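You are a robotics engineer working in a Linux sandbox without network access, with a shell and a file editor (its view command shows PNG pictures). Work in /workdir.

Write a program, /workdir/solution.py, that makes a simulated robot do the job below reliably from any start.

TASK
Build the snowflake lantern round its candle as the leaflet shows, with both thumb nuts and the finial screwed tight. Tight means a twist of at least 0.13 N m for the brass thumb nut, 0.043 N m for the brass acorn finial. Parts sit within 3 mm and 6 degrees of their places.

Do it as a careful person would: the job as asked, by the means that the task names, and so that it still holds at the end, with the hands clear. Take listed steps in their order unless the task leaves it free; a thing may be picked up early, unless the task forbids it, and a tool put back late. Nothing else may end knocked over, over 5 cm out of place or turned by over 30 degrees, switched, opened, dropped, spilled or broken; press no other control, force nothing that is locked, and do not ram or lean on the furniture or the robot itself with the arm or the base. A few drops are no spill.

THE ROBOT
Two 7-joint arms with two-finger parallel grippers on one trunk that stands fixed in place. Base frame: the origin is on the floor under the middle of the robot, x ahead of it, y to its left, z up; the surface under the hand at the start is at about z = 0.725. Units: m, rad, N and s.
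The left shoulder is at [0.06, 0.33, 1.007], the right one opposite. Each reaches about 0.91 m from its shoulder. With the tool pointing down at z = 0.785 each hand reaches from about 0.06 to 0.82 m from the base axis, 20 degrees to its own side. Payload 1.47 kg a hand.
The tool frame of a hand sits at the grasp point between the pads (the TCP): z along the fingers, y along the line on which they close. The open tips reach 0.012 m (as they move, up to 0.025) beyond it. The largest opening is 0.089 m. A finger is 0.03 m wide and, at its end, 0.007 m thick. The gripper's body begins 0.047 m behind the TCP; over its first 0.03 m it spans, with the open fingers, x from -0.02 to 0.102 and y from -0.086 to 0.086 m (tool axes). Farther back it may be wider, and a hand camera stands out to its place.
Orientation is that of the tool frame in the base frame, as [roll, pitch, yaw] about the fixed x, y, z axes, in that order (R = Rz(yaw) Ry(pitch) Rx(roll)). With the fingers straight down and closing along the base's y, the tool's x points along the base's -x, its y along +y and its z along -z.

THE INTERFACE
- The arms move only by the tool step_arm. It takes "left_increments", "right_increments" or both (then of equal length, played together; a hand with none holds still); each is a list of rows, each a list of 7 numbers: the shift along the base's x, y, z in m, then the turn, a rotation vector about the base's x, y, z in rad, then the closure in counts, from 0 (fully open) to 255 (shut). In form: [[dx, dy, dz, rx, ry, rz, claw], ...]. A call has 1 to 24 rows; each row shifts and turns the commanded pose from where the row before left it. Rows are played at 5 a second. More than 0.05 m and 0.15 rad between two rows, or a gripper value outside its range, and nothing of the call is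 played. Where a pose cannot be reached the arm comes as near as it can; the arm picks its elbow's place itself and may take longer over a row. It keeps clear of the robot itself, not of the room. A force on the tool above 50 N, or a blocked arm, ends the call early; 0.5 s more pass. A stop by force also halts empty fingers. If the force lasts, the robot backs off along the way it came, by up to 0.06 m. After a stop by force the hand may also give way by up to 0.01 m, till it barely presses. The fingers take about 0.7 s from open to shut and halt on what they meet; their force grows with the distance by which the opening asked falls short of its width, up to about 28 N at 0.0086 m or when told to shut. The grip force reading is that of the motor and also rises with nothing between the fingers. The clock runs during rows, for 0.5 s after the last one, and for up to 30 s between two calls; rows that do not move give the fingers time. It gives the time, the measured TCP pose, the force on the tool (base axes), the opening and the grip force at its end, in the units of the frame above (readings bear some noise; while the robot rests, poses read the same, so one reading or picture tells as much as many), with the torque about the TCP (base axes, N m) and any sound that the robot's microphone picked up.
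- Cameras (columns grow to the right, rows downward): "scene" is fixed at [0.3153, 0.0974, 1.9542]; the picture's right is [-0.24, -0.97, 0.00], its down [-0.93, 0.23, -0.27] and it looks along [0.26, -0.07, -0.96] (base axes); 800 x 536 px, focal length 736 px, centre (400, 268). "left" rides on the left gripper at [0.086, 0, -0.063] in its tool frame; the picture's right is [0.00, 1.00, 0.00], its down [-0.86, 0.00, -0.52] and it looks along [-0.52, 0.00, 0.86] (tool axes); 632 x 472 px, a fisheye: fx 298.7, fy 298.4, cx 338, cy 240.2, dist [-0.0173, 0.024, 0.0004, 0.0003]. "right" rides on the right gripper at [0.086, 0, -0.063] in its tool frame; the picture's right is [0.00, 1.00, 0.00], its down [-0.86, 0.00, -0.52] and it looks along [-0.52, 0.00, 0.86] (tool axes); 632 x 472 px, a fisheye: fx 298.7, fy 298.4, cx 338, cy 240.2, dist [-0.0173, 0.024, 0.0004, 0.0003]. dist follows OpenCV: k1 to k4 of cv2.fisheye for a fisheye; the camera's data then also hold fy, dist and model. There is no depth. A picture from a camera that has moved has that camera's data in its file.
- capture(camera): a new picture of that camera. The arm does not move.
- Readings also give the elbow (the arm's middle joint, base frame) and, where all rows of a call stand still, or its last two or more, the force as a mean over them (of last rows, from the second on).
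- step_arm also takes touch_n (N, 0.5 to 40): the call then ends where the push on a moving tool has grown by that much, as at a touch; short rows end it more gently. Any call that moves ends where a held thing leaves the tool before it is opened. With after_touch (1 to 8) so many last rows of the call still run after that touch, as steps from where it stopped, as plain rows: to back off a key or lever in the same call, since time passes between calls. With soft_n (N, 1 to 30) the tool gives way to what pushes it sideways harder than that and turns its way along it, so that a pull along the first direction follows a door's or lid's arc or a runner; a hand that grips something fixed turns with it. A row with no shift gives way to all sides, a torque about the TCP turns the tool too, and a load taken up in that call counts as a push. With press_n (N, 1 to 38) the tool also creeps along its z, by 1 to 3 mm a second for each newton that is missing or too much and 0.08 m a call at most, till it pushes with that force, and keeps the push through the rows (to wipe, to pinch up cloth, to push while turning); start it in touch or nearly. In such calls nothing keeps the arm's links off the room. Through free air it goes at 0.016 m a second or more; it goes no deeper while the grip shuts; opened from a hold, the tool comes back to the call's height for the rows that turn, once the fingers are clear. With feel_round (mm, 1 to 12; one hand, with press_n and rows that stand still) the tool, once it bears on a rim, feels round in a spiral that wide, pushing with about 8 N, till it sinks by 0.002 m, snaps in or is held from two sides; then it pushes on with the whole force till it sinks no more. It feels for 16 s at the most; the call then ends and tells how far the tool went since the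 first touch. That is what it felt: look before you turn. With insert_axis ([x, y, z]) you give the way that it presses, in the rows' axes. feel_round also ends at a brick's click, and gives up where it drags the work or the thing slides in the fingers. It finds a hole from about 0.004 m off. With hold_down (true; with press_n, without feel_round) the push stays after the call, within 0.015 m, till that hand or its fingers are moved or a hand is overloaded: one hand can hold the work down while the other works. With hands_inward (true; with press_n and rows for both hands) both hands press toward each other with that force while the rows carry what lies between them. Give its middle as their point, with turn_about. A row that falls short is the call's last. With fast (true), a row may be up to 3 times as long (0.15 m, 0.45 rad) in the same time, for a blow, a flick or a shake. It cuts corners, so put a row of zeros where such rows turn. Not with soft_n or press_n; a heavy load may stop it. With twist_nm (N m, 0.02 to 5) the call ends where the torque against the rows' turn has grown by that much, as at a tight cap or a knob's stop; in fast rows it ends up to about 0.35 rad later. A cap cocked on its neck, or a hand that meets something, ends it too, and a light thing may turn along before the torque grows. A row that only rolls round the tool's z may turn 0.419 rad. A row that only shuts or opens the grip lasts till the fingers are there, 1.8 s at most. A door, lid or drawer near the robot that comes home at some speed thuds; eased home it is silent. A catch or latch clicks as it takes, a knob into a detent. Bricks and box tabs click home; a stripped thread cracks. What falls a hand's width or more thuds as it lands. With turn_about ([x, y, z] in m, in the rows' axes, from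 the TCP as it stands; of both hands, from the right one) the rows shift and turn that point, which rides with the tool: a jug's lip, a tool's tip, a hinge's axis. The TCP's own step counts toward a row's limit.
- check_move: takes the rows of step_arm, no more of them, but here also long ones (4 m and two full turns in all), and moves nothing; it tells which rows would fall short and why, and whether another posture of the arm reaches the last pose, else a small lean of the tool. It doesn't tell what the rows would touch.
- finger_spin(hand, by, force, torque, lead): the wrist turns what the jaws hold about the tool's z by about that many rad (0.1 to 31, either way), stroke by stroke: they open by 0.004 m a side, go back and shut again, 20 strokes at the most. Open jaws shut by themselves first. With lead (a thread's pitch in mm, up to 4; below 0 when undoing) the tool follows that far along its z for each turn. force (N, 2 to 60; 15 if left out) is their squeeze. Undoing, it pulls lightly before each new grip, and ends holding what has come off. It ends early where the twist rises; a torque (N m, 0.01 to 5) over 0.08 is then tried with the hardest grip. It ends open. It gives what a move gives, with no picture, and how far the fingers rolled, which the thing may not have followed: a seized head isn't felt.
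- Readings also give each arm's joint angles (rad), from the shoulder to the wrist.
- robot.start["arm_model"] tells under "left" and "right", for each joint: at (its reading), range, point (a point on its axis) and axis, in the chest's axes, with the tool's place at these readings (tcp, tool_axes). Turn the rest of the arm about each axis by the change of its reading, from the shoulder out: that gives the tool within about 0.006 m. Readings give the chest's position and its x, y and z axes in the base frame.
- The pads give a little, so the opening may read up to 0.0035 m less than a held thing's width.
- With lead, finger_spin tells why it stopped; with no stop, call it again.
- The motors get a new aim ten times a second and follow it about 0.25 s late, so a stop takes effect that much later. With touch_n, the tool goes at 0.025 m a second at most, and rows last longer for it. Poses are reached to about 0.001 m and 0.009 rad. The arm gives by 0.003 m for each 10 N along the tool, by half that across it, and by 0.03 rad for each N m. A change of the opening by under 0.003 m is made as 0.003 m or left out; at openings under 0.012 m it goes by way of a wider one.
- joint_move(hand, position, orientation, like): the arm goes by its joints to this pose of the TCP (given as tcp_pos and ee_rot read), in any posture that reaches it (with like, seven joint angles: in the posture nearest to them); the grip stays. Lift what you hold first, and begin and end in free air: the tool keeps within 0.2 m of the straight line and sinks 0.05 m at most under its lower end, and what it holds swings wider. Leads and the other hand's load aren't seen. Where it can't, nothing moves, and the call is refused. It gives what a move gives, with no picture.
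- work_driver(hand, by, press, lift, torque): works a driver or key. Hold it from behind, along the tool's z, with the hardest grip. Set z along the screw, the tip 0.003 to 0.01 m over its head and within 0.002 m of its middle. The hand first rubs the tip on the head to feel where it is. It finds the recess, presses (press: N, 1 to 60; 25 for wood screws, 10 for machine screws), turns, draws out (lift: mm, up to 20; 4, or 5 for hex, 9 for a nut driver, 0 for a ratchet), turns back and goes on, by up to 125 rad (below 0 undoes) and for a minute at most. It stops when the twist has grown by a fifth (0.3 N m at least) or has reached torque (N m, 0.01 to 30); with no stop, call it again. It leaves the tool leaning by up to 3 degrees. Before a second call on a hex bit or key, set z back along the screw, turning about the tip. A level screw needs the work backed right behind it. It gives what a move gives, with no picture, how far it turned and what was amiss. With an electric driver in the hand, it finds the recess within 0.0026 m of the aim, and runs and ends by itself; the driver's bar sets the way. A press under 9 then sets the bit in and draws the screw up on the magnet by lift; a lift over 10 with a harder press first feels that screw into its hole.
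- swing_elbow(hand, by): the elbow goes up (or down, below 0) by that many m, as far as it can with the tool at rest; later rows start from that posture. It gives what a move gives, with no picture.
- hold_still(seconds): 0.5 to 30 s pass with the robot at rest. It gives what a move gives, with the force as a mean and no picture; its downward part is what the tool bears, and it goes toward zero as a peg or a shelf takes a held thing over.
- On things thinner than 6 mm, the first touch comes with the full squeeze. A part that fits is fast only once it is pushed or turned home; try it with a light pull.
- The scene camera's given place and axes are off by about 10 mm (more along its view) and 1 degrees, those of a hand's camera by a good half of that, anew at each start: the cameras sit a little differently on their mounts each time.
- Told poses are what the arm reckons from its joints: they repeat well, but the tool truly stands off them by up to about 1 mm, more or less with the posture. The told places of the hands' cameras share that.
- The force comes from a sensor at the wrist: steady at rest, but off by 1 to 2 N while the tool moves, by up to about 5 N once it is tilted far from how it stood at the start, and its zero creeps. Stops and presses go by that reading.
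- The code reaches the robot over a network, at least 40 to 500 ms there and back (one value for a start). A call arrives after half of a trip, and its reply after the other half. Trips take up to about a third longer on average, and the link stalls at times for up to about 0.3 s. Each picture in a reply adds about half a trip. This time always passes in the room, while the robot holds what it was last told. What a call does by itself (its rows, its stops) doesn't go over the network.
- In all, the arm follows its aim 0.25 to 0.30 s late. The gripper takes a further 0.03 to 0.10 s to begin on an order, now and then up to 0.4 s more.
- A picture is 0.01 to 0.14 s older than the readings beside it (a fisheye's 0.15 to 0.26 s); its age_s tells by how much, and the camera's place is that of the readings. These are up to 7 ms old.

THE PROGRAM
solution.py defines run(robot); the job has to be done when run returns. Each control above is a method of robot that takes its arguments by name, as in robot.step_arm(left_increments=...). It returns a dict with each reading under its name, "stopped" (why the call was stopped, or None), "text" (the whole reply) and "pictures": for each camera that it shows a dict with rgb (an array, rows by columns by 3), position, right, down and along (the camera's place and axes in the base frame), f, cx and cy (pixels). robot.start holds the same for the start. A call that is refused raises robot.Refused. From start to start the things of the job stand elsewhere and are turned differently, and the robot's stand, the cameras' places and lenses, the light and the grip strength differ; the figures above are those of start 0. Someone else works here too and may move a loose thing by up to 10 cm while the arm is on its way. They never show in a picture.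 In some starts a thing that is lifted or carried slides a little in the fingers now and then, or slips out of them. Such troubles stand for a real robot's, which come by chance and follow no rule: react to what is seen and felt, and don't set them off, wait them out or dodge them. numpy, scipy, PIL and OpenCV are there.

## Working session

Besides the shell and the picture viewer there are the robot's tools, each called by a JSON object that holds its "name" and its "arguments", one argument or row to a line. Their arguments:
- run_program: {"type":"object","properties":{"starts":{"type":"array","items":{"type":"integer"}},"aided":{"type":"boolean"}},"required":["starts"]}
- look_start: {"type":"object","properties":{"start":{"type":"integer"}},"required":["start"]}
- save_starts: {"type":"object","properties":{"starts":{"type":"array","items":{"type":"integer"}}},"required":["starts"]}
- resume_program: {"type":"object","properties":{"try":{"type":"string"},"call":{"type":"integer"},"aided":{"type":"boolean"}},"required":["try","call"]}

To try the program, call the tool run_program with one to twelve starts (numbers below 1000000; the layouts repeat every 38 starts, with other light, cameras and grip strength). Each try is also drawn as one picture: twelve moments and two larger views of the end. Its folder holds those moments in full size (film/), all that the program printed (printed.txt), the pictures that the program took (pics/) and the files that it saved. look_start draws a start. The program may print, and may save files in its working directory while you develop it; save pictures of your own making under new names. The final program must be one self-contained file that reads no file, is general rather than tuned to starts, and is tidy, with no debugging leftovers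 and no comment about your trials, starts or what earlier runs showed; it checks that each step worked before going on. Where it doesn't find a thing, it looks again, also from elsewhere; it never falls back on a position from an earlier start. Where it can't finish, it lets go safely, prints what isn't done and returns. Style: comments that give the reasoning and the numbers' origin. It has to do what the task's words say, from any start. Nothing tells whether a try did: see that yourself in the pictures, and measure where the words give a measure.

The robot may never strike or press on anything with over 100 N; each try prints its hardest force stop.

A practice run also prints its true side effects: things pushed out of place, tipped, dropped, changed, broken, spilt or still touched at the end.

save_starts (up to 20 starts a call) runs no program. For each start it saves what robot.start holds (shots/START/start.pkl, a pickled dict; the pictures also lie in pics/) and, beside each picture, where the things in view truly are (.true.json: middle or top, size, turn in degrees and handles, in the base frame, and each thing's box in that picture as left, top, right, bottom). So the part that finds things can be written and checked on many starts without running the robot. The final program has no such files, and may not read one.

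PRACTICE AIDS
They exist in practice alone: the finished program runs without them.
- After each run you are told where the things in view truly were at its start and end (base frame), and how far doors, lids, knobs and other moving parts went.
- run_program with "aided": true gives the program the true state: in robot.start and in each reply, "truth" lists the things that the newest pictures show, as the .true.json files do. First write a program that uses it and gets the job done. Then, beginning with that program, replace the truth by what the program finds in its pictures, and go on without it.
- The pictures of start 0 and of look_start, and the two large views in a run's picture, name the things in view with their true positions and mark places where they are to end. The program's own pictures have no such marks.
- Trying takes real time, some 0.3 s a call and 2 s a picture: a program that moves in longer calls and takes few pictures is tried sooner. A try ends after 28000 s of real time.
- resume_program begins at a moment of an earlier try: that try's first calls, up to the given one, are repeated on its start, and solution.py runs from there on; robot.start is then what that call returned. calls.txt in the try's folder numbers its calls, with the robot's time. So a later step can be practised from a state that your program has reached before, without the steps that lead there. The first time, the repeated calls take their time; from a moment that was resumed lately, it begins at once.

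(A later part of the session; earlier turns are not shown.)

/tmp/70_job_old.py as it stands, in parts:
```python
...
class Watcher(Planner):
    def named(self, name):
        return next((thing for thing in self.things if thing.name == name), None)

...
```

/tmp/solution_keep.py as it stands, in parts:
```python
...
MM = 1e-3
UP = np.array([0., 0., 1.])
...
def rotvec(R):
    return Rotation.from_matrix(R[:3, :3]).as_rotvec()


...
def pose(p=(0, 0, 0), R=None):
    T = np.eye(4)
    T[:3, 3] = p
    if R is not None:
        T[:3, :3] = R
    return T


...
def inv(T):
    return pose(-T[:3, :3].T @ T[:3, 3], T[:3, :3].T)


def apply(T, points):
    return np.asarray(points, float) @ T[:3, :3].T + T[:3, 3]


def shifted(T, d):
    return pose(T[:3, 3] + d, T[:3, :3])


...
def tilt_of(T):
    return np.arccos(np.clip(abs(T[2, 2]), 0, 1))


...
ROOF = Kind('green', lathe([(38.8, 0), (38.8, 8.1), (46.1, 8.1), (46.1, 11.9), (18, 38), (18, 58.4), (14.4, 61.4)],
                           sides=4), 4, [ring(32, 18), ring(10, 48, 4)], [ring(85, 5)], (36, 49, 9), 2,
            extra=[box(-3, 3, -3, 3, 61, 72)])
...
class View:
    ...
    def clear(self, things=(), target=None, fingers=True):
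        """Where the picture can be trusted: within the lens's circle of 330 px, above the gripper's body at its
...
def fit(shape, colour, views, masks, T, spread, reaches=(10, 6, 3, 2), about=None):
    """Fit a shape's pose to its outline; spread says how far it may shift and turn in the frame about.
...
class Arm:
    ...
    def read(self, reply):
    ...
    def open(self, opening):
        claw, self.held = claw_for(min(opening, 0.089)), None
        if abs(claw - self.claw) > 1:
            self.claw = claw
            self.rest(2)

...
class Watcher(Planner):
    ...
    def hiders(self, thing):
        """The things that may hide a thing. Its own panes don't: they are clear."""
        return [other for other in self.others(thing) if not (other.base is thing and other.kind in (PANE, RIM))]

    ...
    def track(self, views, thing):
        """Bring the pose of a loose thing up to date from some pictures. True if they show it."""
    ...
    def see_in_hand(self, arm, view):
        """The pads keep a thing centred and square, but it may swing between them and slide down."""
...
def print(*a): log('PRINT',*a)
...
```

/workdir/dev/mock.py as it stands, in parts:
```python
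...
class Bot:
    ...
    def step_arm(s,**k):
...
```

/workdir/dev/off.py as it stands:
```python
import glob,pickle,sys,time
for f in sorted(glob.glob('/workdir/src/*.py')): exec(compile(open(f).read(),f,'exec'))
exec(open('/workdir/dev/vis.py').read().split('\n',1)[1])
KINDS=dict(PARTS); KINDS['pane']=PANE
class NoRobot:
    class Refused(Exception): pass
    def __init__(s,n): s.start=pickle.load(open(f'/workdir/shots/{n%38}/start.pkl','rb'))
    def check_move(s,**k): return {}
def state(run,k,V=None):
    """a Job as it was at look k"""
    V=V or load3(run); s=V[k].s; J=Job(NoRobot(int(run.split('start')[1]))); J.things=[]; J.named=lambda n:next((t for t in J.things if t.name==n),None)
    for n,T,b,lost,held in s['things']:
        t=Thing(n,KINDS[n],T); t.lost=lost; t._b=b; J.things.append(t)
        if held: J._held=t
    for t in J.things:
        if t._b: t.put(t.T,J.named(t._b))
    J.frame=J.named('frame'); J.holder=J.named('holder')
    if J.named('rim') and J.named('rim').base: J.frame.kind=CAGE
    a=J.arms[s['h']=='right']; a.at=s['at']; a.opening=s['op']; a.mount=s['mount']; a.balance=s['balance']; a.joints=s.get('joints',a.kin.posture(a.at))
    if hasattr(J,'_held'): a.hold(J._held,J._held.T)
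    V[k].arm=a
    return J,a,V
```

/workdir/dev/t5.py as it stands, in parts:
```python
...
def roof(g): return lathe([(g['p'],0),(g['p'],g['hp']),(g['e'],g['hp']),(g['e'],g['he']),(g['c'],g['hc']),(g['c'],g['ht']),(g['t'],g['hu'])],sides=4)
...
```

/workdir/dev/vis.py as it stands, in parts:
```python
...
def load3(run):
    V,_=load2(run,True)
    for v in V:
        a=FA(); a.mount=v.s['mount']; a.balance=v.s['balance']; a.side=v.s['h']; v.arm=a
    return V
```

```bash
cd /workdir && cat src/40_vision.py; cat dev/vis.py | head -40
```

```text
# ---------------------------------------------------------------- vision

# The camera on its nominal mount, in the tool frame: it looks 31.1 degrees toward the fingers.
MOUNT = pose((0.086, 0, -0.063), rotation([0, -0.5429, 0]) @ rotation(np.pi / 2 * UP))

# How strongly a white-balanced colour is of a kind, as a share of its brightness, and the share that
# counts as the full colour. The table gives 0 in all of them, in light and in shade.
COLOURS = {
    'red': (lambda r, g, b: r - 2 * g + b, 0.14),
    'green': (lambda r, g, b: g - np.maximum(r, b - 4), 0.06),
    'wood': (lambda r, g, b: np.minimum(r, g) - b, 0.09),
    'brass': (lambda r, g, b: np.minimum(r, g) - b, 0.09),
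    'cream': (lambda r, g, b: g - b, 0.033),
    'other': (lambda *rgb: np.maximum(np.ptp(rgb, axis=0) - 8, 90 - np.max(rgb, 0)), 0.05),   # anything but the table
}
HUES = dict(red=0, green=1, wood=2, brass=2, cream=2, glass=3)


def lookup(image, uv):
    """The nearest pixels; points outside the picture get those of its border."""
    u, v = (np.clip(np.round(uv[..., k]), 0, image.shape[1 - k] - 1).astype(int) for k in (0, 1))
    return image[v, u]


class View:
    """A picture of a hand's camera, with the tool's pose and opening at that moment."""

    def __init__(self, picture, arm):
        self.lens, self.arm = {k: picture[k] for k in ('f', 'fy', 'cx', 'cy', 'dist')}, arm
        self.tool, self.opening = arm.at.copy(), round(arm.opening, 4)
        self.raw = np.asarray(picture['rgb'], np.uint8)
        self.maps = {}

    @property
    def camera(self):
        return self.tool @ self.arm.mount

    @property
    def rgb(self):
        return self.raw * self.arm.balance

    def pixels(self, q):
        """Where points given in the camera's frame fall in the picture (OpenCV's fisheye model)."""
        lens, r = self.lens, np.maximum(np.hypot(q[..., 0], q[..., 1]), 1e-12)
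        angle = np.arctan2(r, q[..., 2])
        scale = angle * np.polyval([*lens['dist'][::-1], 1], angle ** 2) / r
        return np.stack([lens['cx'] + lens['f'] * scale * q[..., 0], lens['cy'] + lens['fy'] * scale * q[..., 1]], -1)

    def project(self, points):
        return self.pixels(apply(inv(self.camera), points))

    def silhouette(self, shape, T, within=np.inf):
        """The pixels of those of a shape's solids that come within a distance of the camera."""
        mask, seen = np.zeros(self.raw.shape[:2], np.uint8), inv(self.camera) @ T
        for points in shape.hulls:
            q = apply(seen, points)
            uv = self.pixels(q[q[:, 2] > 0])
            if len(uv) > 2 and np.linalg.norm(q, axis=1).min() < within:
                cv2.fillConvexPoly(mask, cv2.convexHull(np.round(16 * uv).astype(np.int32)), 1, shift=4)
        return mask

    def clear(self, things=(), target=None, fingers=True):
        """Where the picture can be trusted: within the lens's circle of 330 px, above the gripper's body at its
        foot, and off the fingers and the given things. What lies behind a target and is of another colour
        does no harm."""
        mask = np.ones(self.raw.shape[:2], np.uint8)
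        cv2.circle(mask, (int(self.lens['cx']), int(self.lens['cy'])), 330, 0, -1)
        mask[[0, -1]], mask[:, [0, -1]], mask[-46:] = 1, 1, 1
        if fingers:
            mask |= self.silhouette(hand_cover(self.opening), self.tool)
        for thing in things:
            within = np.inf
            if target and thing.kind is LEAFLET:   # it stands behind all else, and has every colour but brass
                within = 0 if target.kind.colour == 'brass' or target.askew else np.inf
            elif target and HUES[thing.kind.colour] != HUES[target.kind.colour]:
                within = np.linalg.norm(target.middle - self.camera[:3, 3])
            mask |= self.silhouette(thing.kind.shape, thing.T, within)
        return cv2.dilate(mask, np.ones((7, 7), np.uint8)) == 0

    def burnt(self, uv):
        return lookup(self.raw[..., 1], uv) >= 250

    def map(self, kind):
        """The picture as linear light, or as the strength (0 to 1) of a colour."""
        if kind not in self.maps:
            rgb = self.rgb.astype(np.float32)
            if kind == 'light':
                self.maps[kind] = (rgb / 255) ** 2.2
                return self.maps[kind]
            rgb = cv2.GaussianBlur(rgb, (0, 0), .7)
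            if kind == 'black':
                value = (110 - rgb.max(2)) / 60
            else:
                share, full = COLOURS[kind]
                value = share(*rgb.transpose(2, 0, 1)) / (rgb.sum(2) + 40) / full
                if kind == 'cream':   # wood and brass are far more yellow
                    value = np.minimum(value, 4 - value)
                if kind == 'brass':   # brass may mirror a lamp: a small patch, brighter than the table round it
                    green, pale = rgb[..., 1], (rgb.min(2) > 90).astype(np.float32)
                    table = cv2.blur(green * pale, (91, 91)) / (cv2.blur(pale, (91, 91)) + 1e-3) + 1
                    patch = cv2.morphologyEx(green, cv2.MORPH_TOPHAT, np.ones((61, 61), np.uint8))
                    value = np.maximum(value, np.minimum((green / table - 1.13) / .08, (patch - 20) / 10))
                    value = cv2.morphologyEx(value, cv2.MORPH_CLOSE, np.ones((5, 5), np.uint8))
            self.maps[kind] = np.clip(value, 0, 1).astype(np.float32)
        return self.maps[kind]

    def sample(self, kind, uv):
        grid = uv.reshape(len(uv), -1, 2).astype(np.float32)
        values = cv2.remap(self.map(kind), grid, None, cv2.INTER_LINEAR, borderMode=cv2.BORDER_REPLICATE)
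        return values.reshape(uv.shape[:-1] + values.shape[2:])

    def edges(self, shape, colour, T, reach, clear):
        """Look for the outline of a shape at T within reach pixels of where it should be.
        Gives the model's points, the pixels found, the normals there, and how many were looked for."""
        seen = inv(self.camera) @ T
        i, out = shape.outline(inv(seen)[:3, 3])
        points = shape.points[i]
        keep = lookup(clear, self.pixels(apply(seen, points)))
        i, out, points = i[keep], out[keep], points[keep]
        if not len(i):
            return points, np.zeros((0, 2)), np.zeros((0, 2)), 0
        uv = self.pixels(apply(seen, points))
        along = unit(self.pixels(apply(seen, points + 1e-4 * shape.along[i])) - uv)
        normal = along[:, ::-1] * [-1, 1]
        normal *= np.sign((normal * (self.pixels(apply(seen, points + 1e-4 * out)) - uv)).sum(1))[:, None]

        def profile(kind, middle, steps):
            return self.sample(kind, middle[:, None, None] + steps[:, None, None] * normal[:, None, None]
                               + np.arange(-1, 2)[:, None] * along[:, None, None]).mean(2)

        # First the step in colour, the nearer the better ...
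        steps = np.arange(-reach - 2.5, reach + 2.6, .5)
        strength = profile(colour, uv, steps)
        drop = strength[:, :-10] - strength[:, 10:]
        best = np.argmax(np.minimum(drop, .7) + strength[:, 3:-7] - strength[:, 7:-3]
                         - .2 * abs(steps[5:-5]) / reach, axis=1)
        found = drop[np.arange(len(i)), best] > .35
        uv = uv + steps[5:-5][best, None] * normal
        # ... then, since blur mixes light linearly, the place where half of each side's light is there.
        steps = np.arange(-2.5, 2.6, .5)
        for _ in range(2):
            light = profile('light', uv, steps)
            contrast = light[:, 0] - light[:, -1]
            share = ((light - light[:, -1:]) * contrast[:, None]).sum(2) / ((contrast ** 2).sum(1)[:, None] + 1e-9)
            share = np.clip(share, 0, 1)
            uv = uv + (.25 * (share[:, 1:] + share[:, :-1]).sum(1) - 2.5)[:, None] * normal
        return points[found], uv[found], normal[found], len(i)


def settle(residuals, x, spread, scale):
    """Robust least squares. spread is how far each unknown may be off zero, scale the size of an outlier."""
    free = np.flatnonzero(spread)
    for _ in range(4):
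        r = residuals(x)
        J = np.array([(residuals(x + 1e-5 * np.eye(len(x))[k]) - r) / 1e-5 for k in free]).T
        # Neighbouring edge points err alike, so each counts as 1 px although it scatters by 0.2 px.
        w = 1 / (1 + (r / scale) ** 2) ** 1.5
        x = x.copy()
        x[free] -= np.linalg.solve(J.T @ (w[:, None] * J) + np.diag(spread[free] ** -2.),
                                   J.T @ (w * r) + x[free] / spread[free] ** 2)
    return x


def fit(shape, colour, views, masks, T, spread, reaches=(10, 6, 3, 2), about=None):
    """Fit a shape's pose to its outline; spread says how far it may shift and turn in the frame about.
    Gives the pose and the share of the outline that was found."""
    about = T if about is None else about
    x, local = np.zeros(6), inv(about) @ T
    cameras = [inv(view.camera) @ about for view in views]
    for reach in reaches:
        found = [view.edges(shape, colour, about @ nudge(x) @ local, reach, clear) for view, clear in zip(views, masks)]
        if sum(len(f[0]) for f in found) < 8:
            return T, 0.

        def residuals(x):
            moved = nudge(x) @ local
            return np.concatenate([((view.pixels(apply(camera @ moved, points)) - uv) * normal).sum(1)
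                                   for view, camera, (points, uv, normal, _) in zip(views, cameras, found)])

        x = settle(residuals, x, np.array(spread, float), max(.6, reach / 2.5))
    return about @ nudge(x) @ local, (abs(residuals(x)) < 1.2).sum() / sum(f[3] for f in found)


def white_balance(views):
    """The gains that make the table grey; it fills most of the pictures' middle."""
    rgb = np.concatenate([view.raw[60:300:4, 150:520:4].reshape(-1, 3) for view in views]).astype(float)
    pale = rgb[(rgb.min(1) > 70) & (rgb.max(1) < 245) & (rgb.max(1) < 1.35 * rgb.min(1))]
    return np.median(pale.mean(1, keepdims=True) / pale, axis=0) if len(pale) else np.ones(3)


def calibrate(arm, views, frame=None, others=()):
    """Find how the camera sits on its mount (some 5 mm and 5 mrad off) from the outline of the fingers.
    The lantern's frame, seen from several sides, pins the camera's tilt down; its pose is corrected too."""
    spread = np.array([6 * MM] * 3 + [.007] * 3 + [0.02, 0.02, 0, 0, 0, .1]) * np.repeat([1, frame is not None], 6)
    x = np.r_[(inv(MOUNT) @ arm.mount)[:3, 3], rotvec(inv(MOUNT) @ arm.mount), np.zeros(6)]
    for reach in (32, 20, 12, 6, 3, 2) if frame is None else (8, 5, 3, 2, 2):
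        found = []
        for view in views:
            points, uv, normal, _ = view.edges(finger_tips(view.opening), 'black', view.tool, reach,
                                               view.clear(fingers=False))
            tip = points[:, 2] > finger_reach(view.opening) - 0.031   # farther back the links join the outline
            found.append((view, False, points[tip], uv[tip], normal[tip]))
            if frame:
                found.append((view, True, *view.edges(frame.kind.shape, 'red', frame.T @ nudge(x[6:]), reach,
                                                      view.clear(others, frame))[:3]))

        def residuals(x):
            seen = inv(MOUNT @ nudge(x[:6]))
            return np.concatenate([
                ((view.pixels(apply(seen @ inv(view.tool) @ frame.T @ nudge(x[6:]) if on_table else seen, points))
                  - uv) * normal).sum(1) for view, on_table, points, uv, normal in found])

        x = settle(residuals, x, spread, max(.5, reach / 2.5))
        arm.mount = MOUNT @ nudge(x[:6])
    if frame:
        frame.put(frame.T @ nudge(x[6:]))
for f in ('10_geom','20_parts','30_kin','40_vision','45_find'): exec(open(f'/workdir/src/{f}.py').read())
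import pickle,sys,time
from scipy.optimize import least_squares
class FA:
    def __init__(s): s.mount=MOUNT.copy(); s.balance=np.ones(3)
def mkview(arm,pic,p,e,op):
    arm.at=pose(p,Rotation.from_euler('xyz',e).as_matrix()); arm.opening=op; return View(pic,arm)
def wb(views):
    c=np.concatenate([v.raw[60:300:4,150:520:4].reshape(-1,3) for v in views]).astype(float)
    c=c[(c.min(1)>90)&(c.max(1)<245)&(c.max(1)/c.min(1).clip(1)<1.3)]; return np.median(c.mean(1,keepdims=True)/c,0)
def load(run,arms=None):
    S=pickle.load(open(f'/workdir/runs/{run}/shots.pkl','rb')); arms=arms or {'left':FA(),'right':FA()}
    V=[mkview(arms[s['h']],s['pic'],s['p'],s['e'],s['op']) for s in S]
    for v,s in zip(V,S): v.s=s
    for a in arms.values():
        w=[v for v in V if v.arm is a]
        if w: a.balance=wb(w)
    return V,arms
def overlay(v,items,sc=2,all_edges=False,crop=None,gam=1):
    im=cv2.resize((255*(v.raw[...,::-1]/255.)**gam).astype('u1'),None,fx=sc,fy=sc,interpolation=cv2.INTER_CUBIC)
    for shape,T in items:
        eye=apply(inv(T),v.camera[:3,3])
        i=np.flatnonzero(shape.depth(eye,shape.points)>.998) if all_edges else shape.outline(eye)[0]
        for a,b in v.project(apply(T,shape.points[i])): cv2.circle(im,(int(round((a+.5)*sc-.5)),int(round((b+.5)*sc-.5))),1 if sc>2 else 0,(0,255,0),-1)
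    if crop: im=im[int(crop[1]*sc):int(crop[3]*sc),int(crop[0]*sc):int(crop[2]*sc)]
    return im
def grid(ims,cols,name='a.jpg'):
    H=max(i.shape[0] for i in ims);W=max(i.shape[1] for i in ims)
    ims=[cv2.copyMakeBorder(i,0,H-i.shape[0],0,W-i.shape[1],0) for i in ims]
    while len(ims)%cols: ims.append(ims[0]*0)
    cv2.imwrite('/workdir/view/'+name,np.vstack([np.hstack(ims[i:i+cols]) for i in range(0,len(ims),cols)]),[1,90])
def rect(v,T,o,ex,ey,xr,yr,ppm=20,gr=2,gam=.6):
    xs=np.arange(xr[0],xr[1],1/ppm); ys=np.arange(yr[1],yr[0],-1/ppm); X,Y=np.meshgrid(xs,ys)
    uv=v.project(apply(T,(np.array(o,float)+X[...,None]*ex+Y[...,None]*ey)*1e-3)).astype('f4')
    im=cv2.remap(v.raw[...,::-1].copy(),uv[...,0],uv[...,1],cv2.INTER_CUBIC); im=(255*(im/255.)**gam).astype('u1')
    for x in np.arange(np.ceil(xr[0]/gr)*gr,xr[1],gr):
        u=int(round((x-xr[0])*ppm)); cv2.putText(im,'%g'%x,(u-8,12),0,.35,(255,0,0),1)
        for y in np.arange(np.ceil(yr[0]/gr)*gr,yr[1],gr):
            w=int(round((yr[1]-y)*ppm)); cv2.circle(im,(u,w),1,(0,255,0),-1); cv2.putText(im,'%g'%y,(0,w+4),0,.35,(255,0,0),1)
    return im
```

```bash
cd /workdir && cat > dev/t40.py <<'E'
exec(open('/workdir/dev/off.py').read())
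import re
rows={}
for d in sorted(glob.glob('/workdir/runs/03[268]_start*')):
    run=d.split('/')[-1]; V=load3(run); last=None
    for k,v in enumerate(V):
        s=v.s; held=[t for t in s['things'] if t[4]]
        name=held[0][0] if held else None
        first=name!=last; last=name
        if not held or name in('pane','frame') or not first: continue
        J,a,_=state(run,k,V); t=a.held
        tr=[x for x in s['truth'] if name.split()[-1] in x['name']]
        if not tr: continue
        x=min(tr,key=lambda x:np.linalg.norm(np.array(x['centre'])-t.middle)); p=np.array(x['centre'])
        if tilt_of(a.at)>.1 or tilt_of(t.T)>.2: continue
        R=a.at[:3,:3]; e0=(t.middle-p)@R*1e3
        J.see_in_hand(a,v); e1=(t.middle-p)@R*1e3
        rows.setdefault(name.split()[-1],[]).append([*e0,*e1,x['tilt'],np.degrees(tilt_of(t.T))])
        if abs(e0).max()>2.5 and name!='rim': print(run,k,name,np.round(e0,1),np.round(e1,1),x['tilt'])
for n,r in rows.items():
    r=np.array(r); print(n,len(r),'mean',np.round(r.mean(0),2),'sd',np.round(r.std(0),2))
E
python dev/t40.py
```

```text
032_start21 53 roof [ 1.1 -0.1  5.5] [ 0.9 -0.3  5.5] 1
032_start22 47 roof [-0.1 -0.1  5.7] [-1.1  0.1  5.5] 0
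032_start23 85 roof [0.  0.3 5.6] [0.2 0.2 5.6] 0
032_start24 47 roof [-0.5  0.4  5.7] [-0.4  0.6  5.5] 0
032_start25 41 roof [-0.8  0.1  5.4] [-0.7  0.   5.2] 0
032_start26 53 roof [-0.4  0.3  5.3] [-0.8  0.7  5.2] 1
032_start27 41 roof [-1.  -0.2  5.6] [-0.8 -0.1  4.5] 0
032_start28 50 roof [-0.2  0.2  5.3] [-0.6  0.3  5.5] 0
032_start29 55 roof [ 0.2 -0.5  5.4] [-0.3 -0.4  4.7] 0
032_start30 66 roof [-0.7 -0.3  5. ] [-0.8 -0.3  4.4] 0
032_start30 69 roof [-0.8  0.2  4.9] [-1.2  0.1  5.1] 0
032_start31 45 roof [-0.6  0.1  5.1] [-1.2  0.3  5.5] 1
032_start32 55 roof [-0.2  0.6  5.5] [-0.4  0.8  5.3] 0
036_start109 44 roof [-0.9 -0.6  5.8] [-1.6 -0.5  6. ] 0
036_start110 51 roof [0.8 0.6 5.3] [-0.3  0.9  4.9] 0
036_start111 44 roof [0.1 0.1 5.4] [-0.1  0.2  5.2] 0
036_start112 45 roof [-1.4 -0.   4.8] [-1.2  0.2  4.9] 0
036_start112 48 roof [-0.  -0.3  5.7] [-0.8 -0.2  6.2] 0
036_start113 50 roof [-0.4  0.1  4.8] [-1.   0.3  4.9] 0
036_start114 46 roof [-0.2  0.1  6.1] [-0.6  0.1  5.8] 0
036_start115 49 roof [ 0.2 -0.   5.8] [-0.3  0.   5.8] 1
036_start116 44 roof [0.9 0.2 4.8] [0.8 0.2 5.4] 0
036_start117 70 roof [-0.3 -0.2  4.8] [ 0.1 -0.1  3.9] 0
036_start117 79 finial [-1.   0.2 -3.5] [ 0.6  0.2 -3. ] 0
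036_start118 48 roof [ 0.1 -0.1  6.3] [-0.2  0.1  5.9] 0
036_start120 46 roof [-0.9 -0.9  5.1] [-0.8 -0.9  5. ] 0
038_start122 46 roof [-0.5  0.2  5.1] [-0.4  0.2  4.6] 1
038_start123 49 roof [-0.1  0.1  5.6] [-0.6  0.3  4.6] 0
038_start124 53 roof [-0.2  0.2  5.6] [-0.8  0.3  5.2] 0
038_start125 49 roof [0.2 0.5 5.6] [-0.1  0.8  5.5] 0
038_start127 50 roof [-1.5 -1.7  6.1] [-1.5 -1.6  5.9] 0
038_start128 66 other nut [-0.9 -1.  -3.2] [ 0.1 -1.  -1.1] 1
038_start128 84 roof [-1.2 -0.3  5.5] [-0.8 -0.   4.8] 0
038_start129 49 roof [-0.7  0.3  5.1] [-0.7 -0.   4.8] 0
038_start131 115 roof [0.5 0.  5.3] [ 0.2 -0.1  4.9] 0
038_start132 52 roof [-1.9  0.2  4.6] [-0.6  0.4  3.3] 0
candle 42 mean [-0.48  0.12  0.99  0.5   0.12 -0.99  0.05  0.85] sd [0.6  0.6  0.46 0.79 0.65 0.67 0.21 0.44]
rim 34 mean [-0.18 -0.1  -0.17  0.08 -0.03 -0.24  0.18  0.58] sd [0.72 0.42 1.3  0.65 0.58 0.46 0.45 0.3 ]
nut 71 mean [-0.19 -0.07 -0.05 -0.15 -0.08 -0.21  0.24  0.26] sd [0.76 0.48 0.61 0.64 0.5  0.57 0.43 0.14]
roof 36 mean [-0.33 -0.01  5.15 -0.57  0.07  5.15  0.14  0.34] sd [0.64 0.42 1.04 0.58 0.47 0.58 0.35 0.17]
finial 32 mean [-0.27  0.1  -0.19  0.59  0.09 -1.48  0.06  0.72] sd [0.63 0.38 0.74 0.58 0.39 0.82 0.24 0.34]
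```

```bash
cd /workdir && cat > dev/t41.py <<'E'
exec(open('/workdir/dev/off.py').read())
def variant(J,arm,view,spread):
    thing=arm.held
    masks, fits = [view.clear(J.hiders(thing), thing)], []
    for slide in (0, 6 * MM, 12 * MM):
        T = shifted(thing.T, -slide * UP)
        about = arm.at @ pose(apply(inv(arm.at) @ T, thing.kind.held_at * UP) * [1, 0, 1])
        T, share = fit(thing.kind.shape, thing.kind.colour, [view], masks, T, spread, (16, 10, 5, 3, 2), about)
        fits.append((share - 2 * slide, T))
    return max(fits, key=lambda found: found[0])
SP={'pin':[.15*MM,.3*MM,6*MM,.01,.03,.01],'pin2':[.1*MM,.3*MM,6*MM,.002,.002,.002]}
rows={}
for d in sorted(glob.glob('/workdir/runs/03[268]_start*')):
    run=d.split('/')[-1]; V=load3(run); last=None
    for k,v in enumerate(V):
        s=v.s; held=[t for t in s['things'] if t[4]]
        name=held[0][0] if held else None
        first=name!=last; last=name
        if not held or name in('pane','frame') or not first: continue
        J,a,_=state(run,k,V); t=a.held
        tr=[x for x in s['truth'] if name.split()[-1] in x['name']]
        if not tr: continue
        x=min(tr,key=lambda x:np.linalg.norm(np.array(x['centre'])-t.middle)); p=np.array(x['centre'])-(5.3e-3*UP if name=='roof' else 1e-3*-UP*(name=='candle')*-1)
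        if tilt_of(a.at)>.1 or tilt_of(t.T)>.2: continue
        R=a.at[:3,:3]; e0=(t.middle-p)@R*1e3; row=[*e0,x['tilt']]
        for n,sp in SP.items():
            sh,T=variant(J,a,v,sp); e=(apply(T,t.kind.height/2*UP)-p)@R*1e3
            row+=[*e,np.degrees(np.linalg.norm(rotvec(inv(t.T)@T))),sh]
        rows.setdefault(name.split()[-1],[]).append(row)
        if abs(e0).max()>1.8 or row[7]>1.5 or x['tilt']>1: print(run,k,name,np.round(row,1).tolist())
for n,r in rows.items():
    r=np.array(r); print(n,len(r),'\n mean',np.round(r.mean(0),2).tolist(),'\n sd  ',np.round(r.std(0),2).tolist())
E
python dev/t41.py
```

```text
032_start21 32 rim [-2.4, -0.0, -0.3, 0.0, -1.6, -0.1, -0.4, 0.8, 1.0, -1.6, 0.0, -0.6, 0.4, 1.0]
032_start24 54 finial [-0.4, 0.1, -0.1, 0.0, -0.3, 0.1, -0.9, 1.8, 0.9, -0.4, 0.1, -1.0, 0.0, 0.8]
032_start26 59 finial [-0.3, 0.4, -0.1, 0.0, -0.2, 0.4, -0.8, 1.6, 0.8, -0.3, 0.5, -0.7, 0.0, 0.8]
032_start27 47 finial [-0.4, 0.3, 0.1, 0.0, -0.3, 0.2, -0.5, 1.8, 0.8, -0.3, 0.3, -0.7, 0.0, 0.8]
032_start29 21 candle [-1.4, 0.2, 0.9, 0.0, -0.5, 0.1, -0.3, 1.8, 0.8, -1.4, 0.3, 5.3, 0.1, 0.5]
032_start29 61 finial [-0.6, 0.5, 0.9, 0.0, -0.5, 0.4, 0.0, 2.0, 0.8, -0.6, 0.4, -0.2, 0.0, 0.6]
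032_start32 39 rim [-0.4, -0.1, -0.6, 1.0, -1.2, 0.5, 0.3, 1.6, 0.8, 0.0, -0.0, -0.5, 0.3, 1.0]
036_start109 50 finial [-0.2, 0.1, -0.8, 0.0, -0.1, 0.0, -1.3, 2.0, 0.9, -0.2, 0.1, -1.5, 0.0, 0.7]
036_start112 54 finial [0.5, 0.5, -0.5, 0.0, 0.6, 0.4, -0.7, 1.6, 0.8, 0.5, 0.4, -0.8, 0.0, 0.6]
036_start116 16 candle [-2.1, 0.4, -0.3, 0.0, -1.6, 0.5, -1.7, 1.0, 0.9, -2.0, 0.4, -1.5, 0.1, 0.7]
036_start116 35 nut [2.3, 0.2, 0.2, 0.0, 2.3, 0.1, -0.3, 0.5, 0.8, 2.3, 0.1, -0.2, 0.0, 0.8]
036_start116 41 roof [0.0, -0.5, -4.6, 0.0, -0.1, -0.5, -0.5, 0.2, 1.0, -0.1, -0.4, -0.5, 0.1, 1.0]
036_start116 53 finial [-1.6, -0.1, 0.0, 0.0, -1.5, -0.2, -0.1, 1.8, 0.9, -1.6, -0.2, -0.2, 0.0, 0.9]
036_start117 59 other nut [1.1, -1.5, -2.0, 0.0, 1.1, -1.5, 0.2, 0.3, 0.9, 1.1, -1.5, 0.2, 0.0, 0.9]
036_start117 79 finial [-1.0, 0.2, -3.5, 0.0, -0.8, 0.2, -1.5, 2.5, 0.7, -0.9, 0.1, -1.9, 0.0, 0.4]
038_start123 40 nut [-1.8, 0.1, -1.3, 0.0, -1.8, 0.1, -0.4, 0.5, 0.9, -1.8, 0.1, -0.5, 0.0, 0.9]
038_start124 61 finial [-0.5, -0.1, -0.3, 0.0, -0.4, -0.1, -0.9, 1.5, 0.9, -0.5, -0.1, -1.1, 0.0, 0.8]
038_start125 55 finial [-0.6, 0.4, -0.5, 0.0, -0.4, 0.5, -1.0, 2.1, 0.9, -0.5, 0.5, -1.1, 0.0, 0.7]
038_start127 18 candle [-0.6, 0.7, 0.3, 0.0, 0.2, 0.4, -1.4, 1.5, 0.9, -0.5, 0.2, -1.1, 0.1, 0.7]
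038_start127 56 finial [-0.5, -0.1, 0.8, 0.0, -0.4, 0.0, 0.4, 2.5, 0.7, -0.5, 0.1, 0.1, 0.0, 0.5]
038_start128 41 candle [-0.6, -0.4, 0.2, 0.0, 0.2, -0.5, -1.9, 1.6, 0.9, -0.5, -0.6, -1.6, 0.1, 0.7]
038_start128 57 rim [-0.2, -0.6, -7.3, 2.0, 0.4, -0.8, -1.4, 1.5, 1.0, 0.3, -1.1, -0.8, 0.3, 0.7]
038_start128 66 other nut [-0.9, -1.0, -3.2, 1.0, -0.9, -1.0, -0.2, 0.6, 0.9, -0.9, -1.0, -0.2, 0.0, 0.9]
038_start128 90 finial [-1.3, 0.0, 0.1, 0.0, -1.2, 0.0, -0.9, 2.6, 0.9, -1.3, -0.1, -1.2, 0.0, 0.6]
038_start129 19 candle [-0.6, -0.3, -0.2, 0.0, 0.2, -0.5, -2.1, 1.7, 0.8, -0.6, -0.7, -1.7, 0.1, 0.4]
038_start129 55 finial [-0.7, 0.9, 0.1, 0.0, -0.6, 0.9, -0.7, 2.2, 0.9, -0.7, 0.9, -1.0, 0.0, 0.7]
038_start130 55 roof [-0.5, 0.4, -3.6, 0.0, -0.9, 0.6, -0.2, 0.7, 0.8, -0.7, 0.5, -0.0, 0.1, 0.8]
038_start130 64 finial [0.1, -0.1, -0.6, 0.0, 0.2, -0.1, -0.2, 1.7, 0.8, 0.1, -0.0, -0.4, 0.0, 0.7]
038_start131 105 rim [0.3, -0.4, 0.5, 1.0, -0.2, 0.1, -0.1, 1.5, 0.7, 1.1, -0.3, -0.9, 0.4, 0.9]
038_start131 124 finial [-0.3, -0.3, -0.3, 0.0, -0.1, -0.3, -1.0, 2.4, 0.8, -0.2, -0.4, -1.3, 0.0, 0.6]
038_start132 52 roof [-1.8, 0.2, -0.7, 0.0, -1.0, 0.3, -1.7, 1.1, 1.0, -1.7, 0.4, -1.8, 0.1, 0.7]
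038_start132 58 finial [-1.5, 0.8, -0.8, 0.0, -1.4, 1.0, -2.3, 2.0, 0.9, -1.5, 0.9, -2.5, 0.0, 0.8]
candle 42 
 mean [-0.48, 0.12, -0.01, 0.05, 0.09, 0.1, -1.77, 1.15, 0.88, -0.38, 0.06, -1.3, 0.09, 0.68] 
 sd   [0.6, 0.6, 0.46, 0.21, 0.53, 0.6, 0.57, 0.31, 0.08, 0.6, 0.57, 1.28, 0.03, 0.12]
rim 34 
 mean [-0.18, -0.1, -0.17, 0.18, -0.04, -0.05, -0.15, 0.73, 0.93, 0.11, -0.08, -0.35, 0.26, 0.93] 
 sd   [0.72, 0.42, 1.3, 0.45, 0.63, 0.49, 0.42, 0.4, 0.09, 0.57, 0.46, 0.36, 0.09, 0.09]
nut 71 
 mean [-0.19, -0.07, -0.05, 0.24, -0.19, -0.08, -0.16, 0.13, 0.66, -0.19, -0.08, -0.16, 0.0, 0.66] 
 sd   [0.76, 0.48, 0.61, 0.43, 0.75, 0.49, 0.51, 0.16, 0.36, 0.75, 0.49, 0.51, 0.0, 0.36]
roof 36 
 mean [-0.33, -0.01, -0.15, 0.14, -0.46, 0.04, -0.2, 0.43, 0.94, -0.43, 0.03, -0.17, 0.1, 0.92] 
 sd   [0.64, 0.42, 1.04, 0.35, 0.55, 0.46, 0.52, 0.28, 0.05, 0.59, 0.49, 0.54, 0.05, 0.07]
finial 32 
 mean [-0.27, 0.1, -0.19, 0.06, -0.18, 0.09, -0.54, 1.48, 0.82, -0.25, 0.09, -0.95, 0.02, 0.73] 
 sd   [0.63, 0.38, 0.74, 0.24, 0.61, 0.4, 1.79, 0.65, 0.21, 0.63, 0.4, 0.61, 0.01, 0.23]
```

```bash
cd /workdir && cat > solution.py <<'E'
def run(robot):
    for k in range(3):
        r=robot.step_arm(right_increments=[[0.]*6+[255]]*3)
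        print(r['right_tcp_pos'],r['right_ft_force'],r.get('right_mean force'))
    for d in (.002,-.002,.002):
        r=robot.step_arm(right_increments=[[0,0,d,0,0,0,255]]+[[0.]*6+[255]]*3)
        print(d,r['right_tcp_pos'],r['right_ft_force'],r.get('right_mean force'))
E
for d in runs/03[268]_start*; do awk '/build_in (other )?nut/{f=1} /build_in roof/{f=0} f' $d/log.txt | awk '/set_on_stud/{g=1; printf "| "} /screw/{g=0} g' | grep -E "^\||= lower|feel|sank|press|first touch" | sed -E 's/.*set_on_stud.*/|/; s/.*= lower (True|False).*foot 0.8([0-9.]+)/\2/; s/.*STOP.*/F/' | tr '\n' ' '; done
```

```text
| 944  F | 893  | 890  | 889  | 940  F | 888  | 948  F | 946  F | 947  F | 946  F | 898  | 890  | 947  F | 900  | 890  | 885  | 897  | 896  | 972  F | 961  F | 918  F | 937  F | 894  | 938  F | 893  | 890  | 943  F | 970  F | 943  F | 889  | 950  F | 891  | 937  F | 941  F | 921  F | 954  F 893  | 884  | 948  F | 894  | 893  | 946  F | 895  | 949  F | 897  | 894  | 895  | 894  | 888  | 900  | 891  | 894  | 893  | 892  | 895  | 891  | 891  | 893  | 893  | 961  F | 895  | 894  | 898  | 890  | 893  | 894  | 896  | 893  | 892  
```

{"name": "resume_program", "arguments": {
  "try": "038_start128",
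  "call": 688,
  "aided": true
}}

```text
start 128: the program ran to its end; ended at 1346 s after 6 calls; force stops 0; side effects: lantern finial is still touched; picture: runs/042_start128/film.png
truly, at the start (base frame, m): red lantern frame middle [0.496, 0.005, 0.81], turned -169.0 degrees; cream church candle middle [0.736, 0.039, 0.772], turned -29.0 degrees; snowflake pane middle [0.572, 0.227, 0.793], turned -91.0 degrees; snowflake pane middle [0.62, 0.226, 0.793], turned -91.0 degrees; snowflake pane middle [0.663, 0.225, 0.793], turned -91.0 degrees; snowflake pane middle [0.711, 0.223, 0.793], turned -91.0 degrees; red top rim middle [0.563, -0.313, 0.731], turned -155.0 degrees; green lantern roof middle [0.434, 0.374, 0.761], turned 146.0 degrees; brass thumb nut middle [0.657, -0.183, 0.732], turned 55.0 degrees; brass thumb nut middle [0.636, 0.112, 0.732], turned 3.0 degrees; brass acorn finial middle [0.571, 0.341, 0.737], turned 130.0 degrees; pane holder middle [0.642, 0.225, 0.739], turned -91.0 degrees
truly, at the end (base frame, m): red lantern frame middle [0.496, 0.007, 0.81], turned -170.0 degrees; cream church candle middle [0.495, 0.007, 0.785], turned 125.0 degrees; snowflake pane middle [0.441, -0.004, 0.807], turned 101.0 degrees; snowflake pane middle [0.485, 0.062, 0.807], turned 10.0 degrees; snowflake pane middle [0.551, 0.017, 0.807], turned -80.0 degrees; snowflake pane middle [0.505, -0.048, 0.807], turned 10.0 degrees; red top rim middle [0.495, 0.006, 0.877], turned -170.0 degrees; green lantern roof middle [0.496, 0.006, 0.911], turned -80.0 degrees; brass thumb nut middle [0.541, 0.072, 0.89], turned -104.0 degrees; brass thumb nut middle [0.451, -0.058, 0.89], turned 29.0 degrees; brass acorn finial middle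 [0.495, 0.008, 0.97], turned -170.0 degrees; pane holder middle [0.641, 0.225, 0.739], turned -91.0 degrees; snowflake lantern leaflet middle [0.887, 0.056, 0.858], turned -90.0 degrees
[0.495, 0.0091, 0.9871] [-1.2, 1.1, 0.1] [-1.22, 0.97, 0.13]
[0.495, 0.0091, 0.9871] [-1.1, 1.0, 0.1] [-1.2, 1.0, 0.14]
[0.495, 0.0091, 0.9871] [-1.0, 0.9, 0.2] [-1.19, 0.95, 0.16]
0.002 [0.4951, 0.0092, 0.9891] [-0.9, 0.9, -0.2] [-0.93, 0.84, -0.11]
-0.002 [0.4952, 0.0088, 0.9869] [-0.9, 1.3, -0.2] [-1.03, 1.16, -0.23]
0.002 [0.4951, 0.009, 0.9887] [-1.3, 0.9, 0.0] [-1.11, 0.87, -0.01]
```

{"name": "resume_program", "arguments": {
  "try": "038_start128",
  "call": 692,
  "aided": true
}}

```text
start 128: the program ran to its end; ended at 1365 s after 6 calls; force stops 0; side effects: lantern finial is still touched; picture: runs/043_start128/film.png
truly, at the start (base frame, m): red lantern frame middle [0.496, 0.005, 0.81], turned -169.0 degrees; cream church candle middle [0.736, 0.039, 0.772], turned -29.0 degrees; snowflake pane middle [0.572, 0.227, 0.793], turned -91.0 degrees; snowflake pane middle [0.62, 0.226, 0.793], turned -91.0 degrees; snowflake pane middle [0.663, 0.225, 0.793], turned -91.0 degrees; snowflake pane middle [0.711, 0.223, 0.793], turned -91.0 degrees; red top rim middle [0.563, -0.313, 0.731], turned -155.0 degrees; green lantern roof middle [0.434, 0.374, 0.761], turned 146.0 degrees; brass thumb nut middle [0.657, -0.183, 0.732], turned 55.0 degrees; brass thumb nut middle [0.636, 0.112, 0.732], turned 3.0 degrees; brass acorn finial middle [0.571, 0.341, 0.737], turned 130.0 degrees; pane holder middle [0.642, 0.225, 0.739], turned -91.0 degrees
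truly, at the end (base frame, m): red lantern frame middle [0.496, 0.007, 0.81], turned -170.0 degrees; snowflake pane middle [0.441, -0.004, 0.807], turned 101.0 degrees; snowflake pane middle [0.505, -0.048, 0.807], turned 10.0 degrees; red top rim middle [0.495, 0.006, 0.877], turned -170.0 degrees; green lantern roof middle [0.495, 0.004, 0.929], turned -80.0 degrees; brass thumb nut middle [0.541, 0.072, 0.89], turned -104.0 degrees; brass thumb nut middle [0.451, -0.058, 0.89], turned 29.0 degrees; brass acorn finial middle [0.496, 0.0, 0.979], turned -169.0 degrees; pane holder middle [0.641, 0.225, 0.739], turned -91.0 degrees; snowflake lantern leaflet middle [0.887, 0.056, 0.858], turned -90.0 degrees
[0.4957, 0.0005, 0.9955] [-1.0, 1.1, -1.9] [-1.11, 0.99, -1.85]
[0.4957, 0.0005, 0.9955] [-0.8, 1.0, -1.8] [-1.11, 0.97, -1.89]
[0.4957, 0.0005, 0.9955] [-0.8, 1.0, -1.8] [-1.1, 0.98, -1.9]
0.002 [0.4958, 0.0006, 0.998] [-0.9, 0.8, -1.9] [-1.04, 0.77, -1.92]
-0.002 [0.4957, 0.0005, 0.9963] [-1.2, 0.9, -1.5] [-1.16, 1.01, -1.59]
0.002 [0.4958, 0.0005, 0.9977] [-1.4, 0.8, -1.7] [-1.3, 0.86, -1.66]
```

```bash
cd /workdir && cat > dev/t42.py <<'E'
exec(open('/workdir/dev/off.py').read())
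rows=[]
for d in sorted(glob.glob('/workdir/runs/03[268]_start*')):
    run=d.split('/')[-1]; V=load3(run)
    for k,v in enumerate(V):
        s=v.s; held=[t for t in s['things'] if t[4]]
        if not held or held[0][0]!='finial' or tilt_of(s['at'])>.05 or s['at'][2,3]<.95: continue
        J,a,_=state(run,k,V); roof=J.named('roof')
        tr={n:np.array(x['centre']) for x in s['truth'] for n in('roof','finial','frame') if n in x['name']}
        J.track([v],J.frame)
        e0=(roof.middle-tr['roof'])[:2]*1e3
        T,sh=fit(ROOF.shape,'green',[v],[v.clear(J.hiders(roof),roof)],roof.T,[2*MM,2*MM,0,0,0,.03],(8,4,2,2))
        e1=(T[:3,3]-tr['roof'])[:2]*1e3; ef=(a.held.middle-tr['finial'])[:2]*1e3
        R=a.at[:2,:2]
        rows.append([*(e0-ef)@R,*(e1-ef)@R,*(e1-e0)@R,sh]); print(run,np.round(rows[-1],1)); break
r=np.array(rows); print(np.round(r.mean(0),2),np.round(r.std(0),2))
E
python dev/t42.py
```

```text
032_start21 [-1.6 -0.2 -1.1 -0.   0.4  0.2  1. ]
032_start22 [-1.6  0.2 -1.  -0.3  0.6 -0.5  1. ]
032_start23 [-1.   0.8 -0.3  0.8  0.8 -0.   1. ]
032_start24 [-0.7  0.3  0.6  0.4  1.3  0.   0.9]
032_start25 [ 0.7 -0.2  0.5 -0.5 -0.2 -0.3  1. ]
032_start26 [-0.3  0.4 -0.2  0.2  0.1 -0.2  1. ]
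032_start27 [ 0.8 -0.4 -0.1 -0.7 -0.9 -0.3  1. ]
032_start28 [ 1.3  0.3  0.9 -0.4 -0.5 -0.7  1. ]
032_start29 [ 0.5 -0.8  0.8 -0.9  0.3 -0.1  1. ]
032_start30 [-0.1  0.3 -0.6  0.  -0.4 -0.2  1. ]
032_start31 [-0.2  0.5 -0.8  0.6 -0.6  0.1  1. ]
032_start32 [-0.5  0.5  0.4  0.6  0.9  0.1  1. ]
036_start109 [ 2.  -0.1  1.1 -0.1 -0.8  0.   1. ]
036_start111 [-1.2  0.3 -1.   0.2  0.2 -0.1  1. ]
036_start112 [ 0.5 -0.2  0.4 -0.7 -0.1 -0.5  0.9]
036_start113 [ 0.6  1.2  0.2  0.4 -0.3 -0.7  1. ]
036_start114 [-0.2 -1.5 -0.  -0.8  0.1  0.8  1. ]
036_start115 [-0.9 -0.4 -0.3  0.1  0.6  0.5  1. ]
036_start116 [ 1.  -0.4  0.5 -0.  -0.5  0.4  1. ]
036_start117 [ 0.9  0.4  0.9  0.8 -0.   0.4  1. ]
036_start118 [0.8 0.8 1.2 0.9 0.4 0.1 0.9]
036_start120 [-0.3 -0.1 -0.4 -0.6 -0.1 -0.5  1. ]
038_start122 [-0.4  0.5 -0.7 -0.1 -0.3 -0.6  1. ]
038_start123 [ 1.  -0.3  0.2 -0.  -0.8  0.3  1. ]
038_start124 [-0.1  0.8 -0.6  1.  -0.5  0.2  1. ]
038_start125 [ 0.2 -0.4  0.5 -0.3  0.3  0.1  0.9]
038_start127 [1.5 0.4 1.7 0.7 0.2 0.3 1. ]
038_start128 [ 0.1  0.2  0.4 -0.3  0.3 -0.4  0.9]
038_start129 [ 1.1 -0.3  0.5 -0.2 -0.6  0.1  1. ]
038_start130 [-0.4 -0.4 -0.  -0.1  0.4  0.3  1. ]
038_start131 [ 0.7 -0.5  1.3 -0.2  0.6  0.3  1. ]
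038_start132 [ 1.7  0.1 -0.1  0.2 -1.8  0.1  1. ]
[ 0.18  0.06  0.15  0.02 -0.03 -0.03  0.98] [0.91 0.54 0.7  0.51 0.62 0.36 0.03]
```

```bash
cd /workdir && awk '/build_in rim/{f=1} /build_in (other )?nut/{f=0} f' runs/038_start128/log.txt | cut -c1-200 | grep -v STOP | head -60; for d in runs/03[268]_start*; do for w in rim roof; do awk "/build_in /{f=0} /build_in $w/{f=1} f" $d/log.txt | grep -c "= hover" | tr '\n' ' '; done; echo -n "| "; done
```

```text
 642.0 c408  build_in rim
 642.0 c408   take right rim <0.6144 -0.2882 0.7519 y-65.4 t0.0>
 642.0 c408    park left
 651.7 c413    swing_elbow {'hand': 'right', 'by': 0.05603581777032707}
 656.7 c416     look 55 right <0.6142 -0.2888 0.8262 y-65.5 t0.1>
 656.7 c416    = see 0.0020 rim <0.5641 -0.3130 0.7250 y24.8 t0.0> ttilt 0 err [1.1, 0.0, 0.0] yaw -0.2 
 658.1 c418     look 56 right <0.6149 -0.2896 0.7960 y-65.2 t0.1>
 658.1 c418    = see 0.0009 rim <0.5643 -0.3126 0.7250 y24.6 t0.0> ttilt 0 err [1.3, 0.4, 0.0] yaw -0.4 
 666.5 c423   = take True op 0.0312 
 666.5 c423   bring right
 666.5 c423    park left
 670.4 c426    look 57 right <0.4240 -0.0082 0.9798 y-78.6 t0.1>
 670.4 c426    = see_in_hand None grasp [0.2, 55.1, 32.4] tilt 1.5  ttilt 2 err [0.9, -0.3, 1.5] yaw 0.5 
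 670.4 c426    = see 0.0016 frame <0.4963 0.0062 0.7250 y10.6 t0.0> ttilt 0 err [1.3, 1.2, -12.0] yaw -0.4 
 672.9 c429    look 58 right <0.5500 0.0165 0.9357 y-78.6 t0.1>
 672.9 c429    = see_in_hand None grasp [0.3, 55.0, 32.4] tilt 1.7  ttilt 2 err [-0.1, 0.3, 1.3] yaw 0.5 
 672.9 c429   = bring <0.0000 0.0000 0.1460 y0.0 t0.0>  
 672.9 c429   set_in right <0.4963 0.0062 0.8710 y10.6 t0.0> 0.0240 0.0012
 675.3 c431    = hover True <0.5511 0.0169 0.9306 y-79.7 t1.6> 
 677.5 c432    = lower True (0.0090)<0.5514 0.0171 0.9263 y-79.5 t1.7>[-1.3  0.3  1.2] foot 0.8956 
 678.5 c434    look 59 right <0.5512 0.0166 0.9308 y-79.7 t1.6>
 678.5 c434    = see_in_hand None grasp [0.3, 55.0, 32.4] tilt 0.1  ttilt 0 err [0.3, 0.2, 1.0] yaw 0.4 
 679.8 c435    = hover True <0.5512 0.0167 0.9308 y-79.7 t1.6> 
 682.0 c436    = lower True (0.0090)<0.5518 0.0173 0.9268 y-79.6 t1.6>[-0.8  0.2  0.9] foot 0.8960 
 683.0 c438    look 60 right <0.5516 0.0170 0.9303 y-79.7 t1.6>
 683.0 c438    = see_in_hand None grasp [0.3, 55.0, 32.4] tilt 0.1  ttilt 0 err [0.7, -0.4, 0.5] yaw 0.4 
 684.3 c439    = hover True <0.5527 0.0175 0.9317 y-79.1 t1.9> 
 686.6 c440    = lower True (0.0090)<0.5527 0.0180 0.9270 y-79.1 t2.0>[-1.3  0.3  1.3] foot 0.8966 
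 687.6 c442    look 61 right <0.5526 0.0177 0.9309 y-79.2 t2.1>
 687.6 c442    = see_in_hand None grasp [0.3, 55.0, 32.4] tilt 0.5  ttilt 1 err [0.6, -0.4, 1.5] yaw -0.1 
 693.0 c447    = hover True <0.5511 0.0178 0.9317 y-79.2 t1.4> 
 695.1 c448    = lower True (0.0096)<0.5511 0.0182 0.9265 y-79.1 t1.6>[-1.9 -0.1  0.9] foot 0.8957 
 696.1 c450    look 62 right <0.5511 0.0180 0.9313 y-79.2 t1.5>
 696.1 c450    = see_in_hand None grasp [0.3, 55.0, 32.3] tilt 0.2  ttilt 0 err [0.3, 0.1, 1.4] yaw -0.1 
 701.5 c455    = hover True <0.5512 0.0171 0.9313 y-79.7 t1.6> 
 704.3 c456    = lower True (0.0096)<0.5510 0.0171 0.9232 y-79.7 t1.9>[-1.   0.5 -0.2] foot 0.8927 
 705.5 c458    look 63 right <0.5509 0.0170 0.9319 y-79.7 t1.9>
 705.5 c458    = see_in_hand None grasp [0.5, 55.3, 31.1] tilt 1.7  ttilt 2 err [0.7, -0.5, 0.6] yaw 0.4 
 710.8 c463    = hover True <0.5493 0.0156 0.9309 y-79.7 t1.3> 
 713.6 c464    = lower False (0.0096)<0.5496 0.0161 0.9217 y-79.7 t1.4>[0.1 1.7 2.2] foot 0.8916 
 715.4 c465    = lower False (0.0166,0.0040,8)<0.5499 0.0154 0.9057 y-79.6 t1.5>[1.1 0.8 2.6] foot 0.8752 
 717.0 c466    = lower True (0.0090)<0.5496 0.0157 0.9025 y-79.4 t1.5>[0.3 1.4 0.3] foot 0.8720 
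1 1 | 1 3 | 1 1 | 1 1 | 1 1 | 2 1 | 1 1 | 1 1 | 1 1 | 5 1 | 1 2 | 2 1 | 1 1 | 1 1 | 1 1 | 1 1 | 1 1 | 1 1 | 1 1 | 1 1 | 1 1 | 1 1 | 0 0 | 1 1 | 0 0 | 1 1 | 1 1 | 1 1 | 1 1 | 1 0 | 1 1 | 6 1 | 1 1 | 2 1 | 1 1 | 1 1 | 
```

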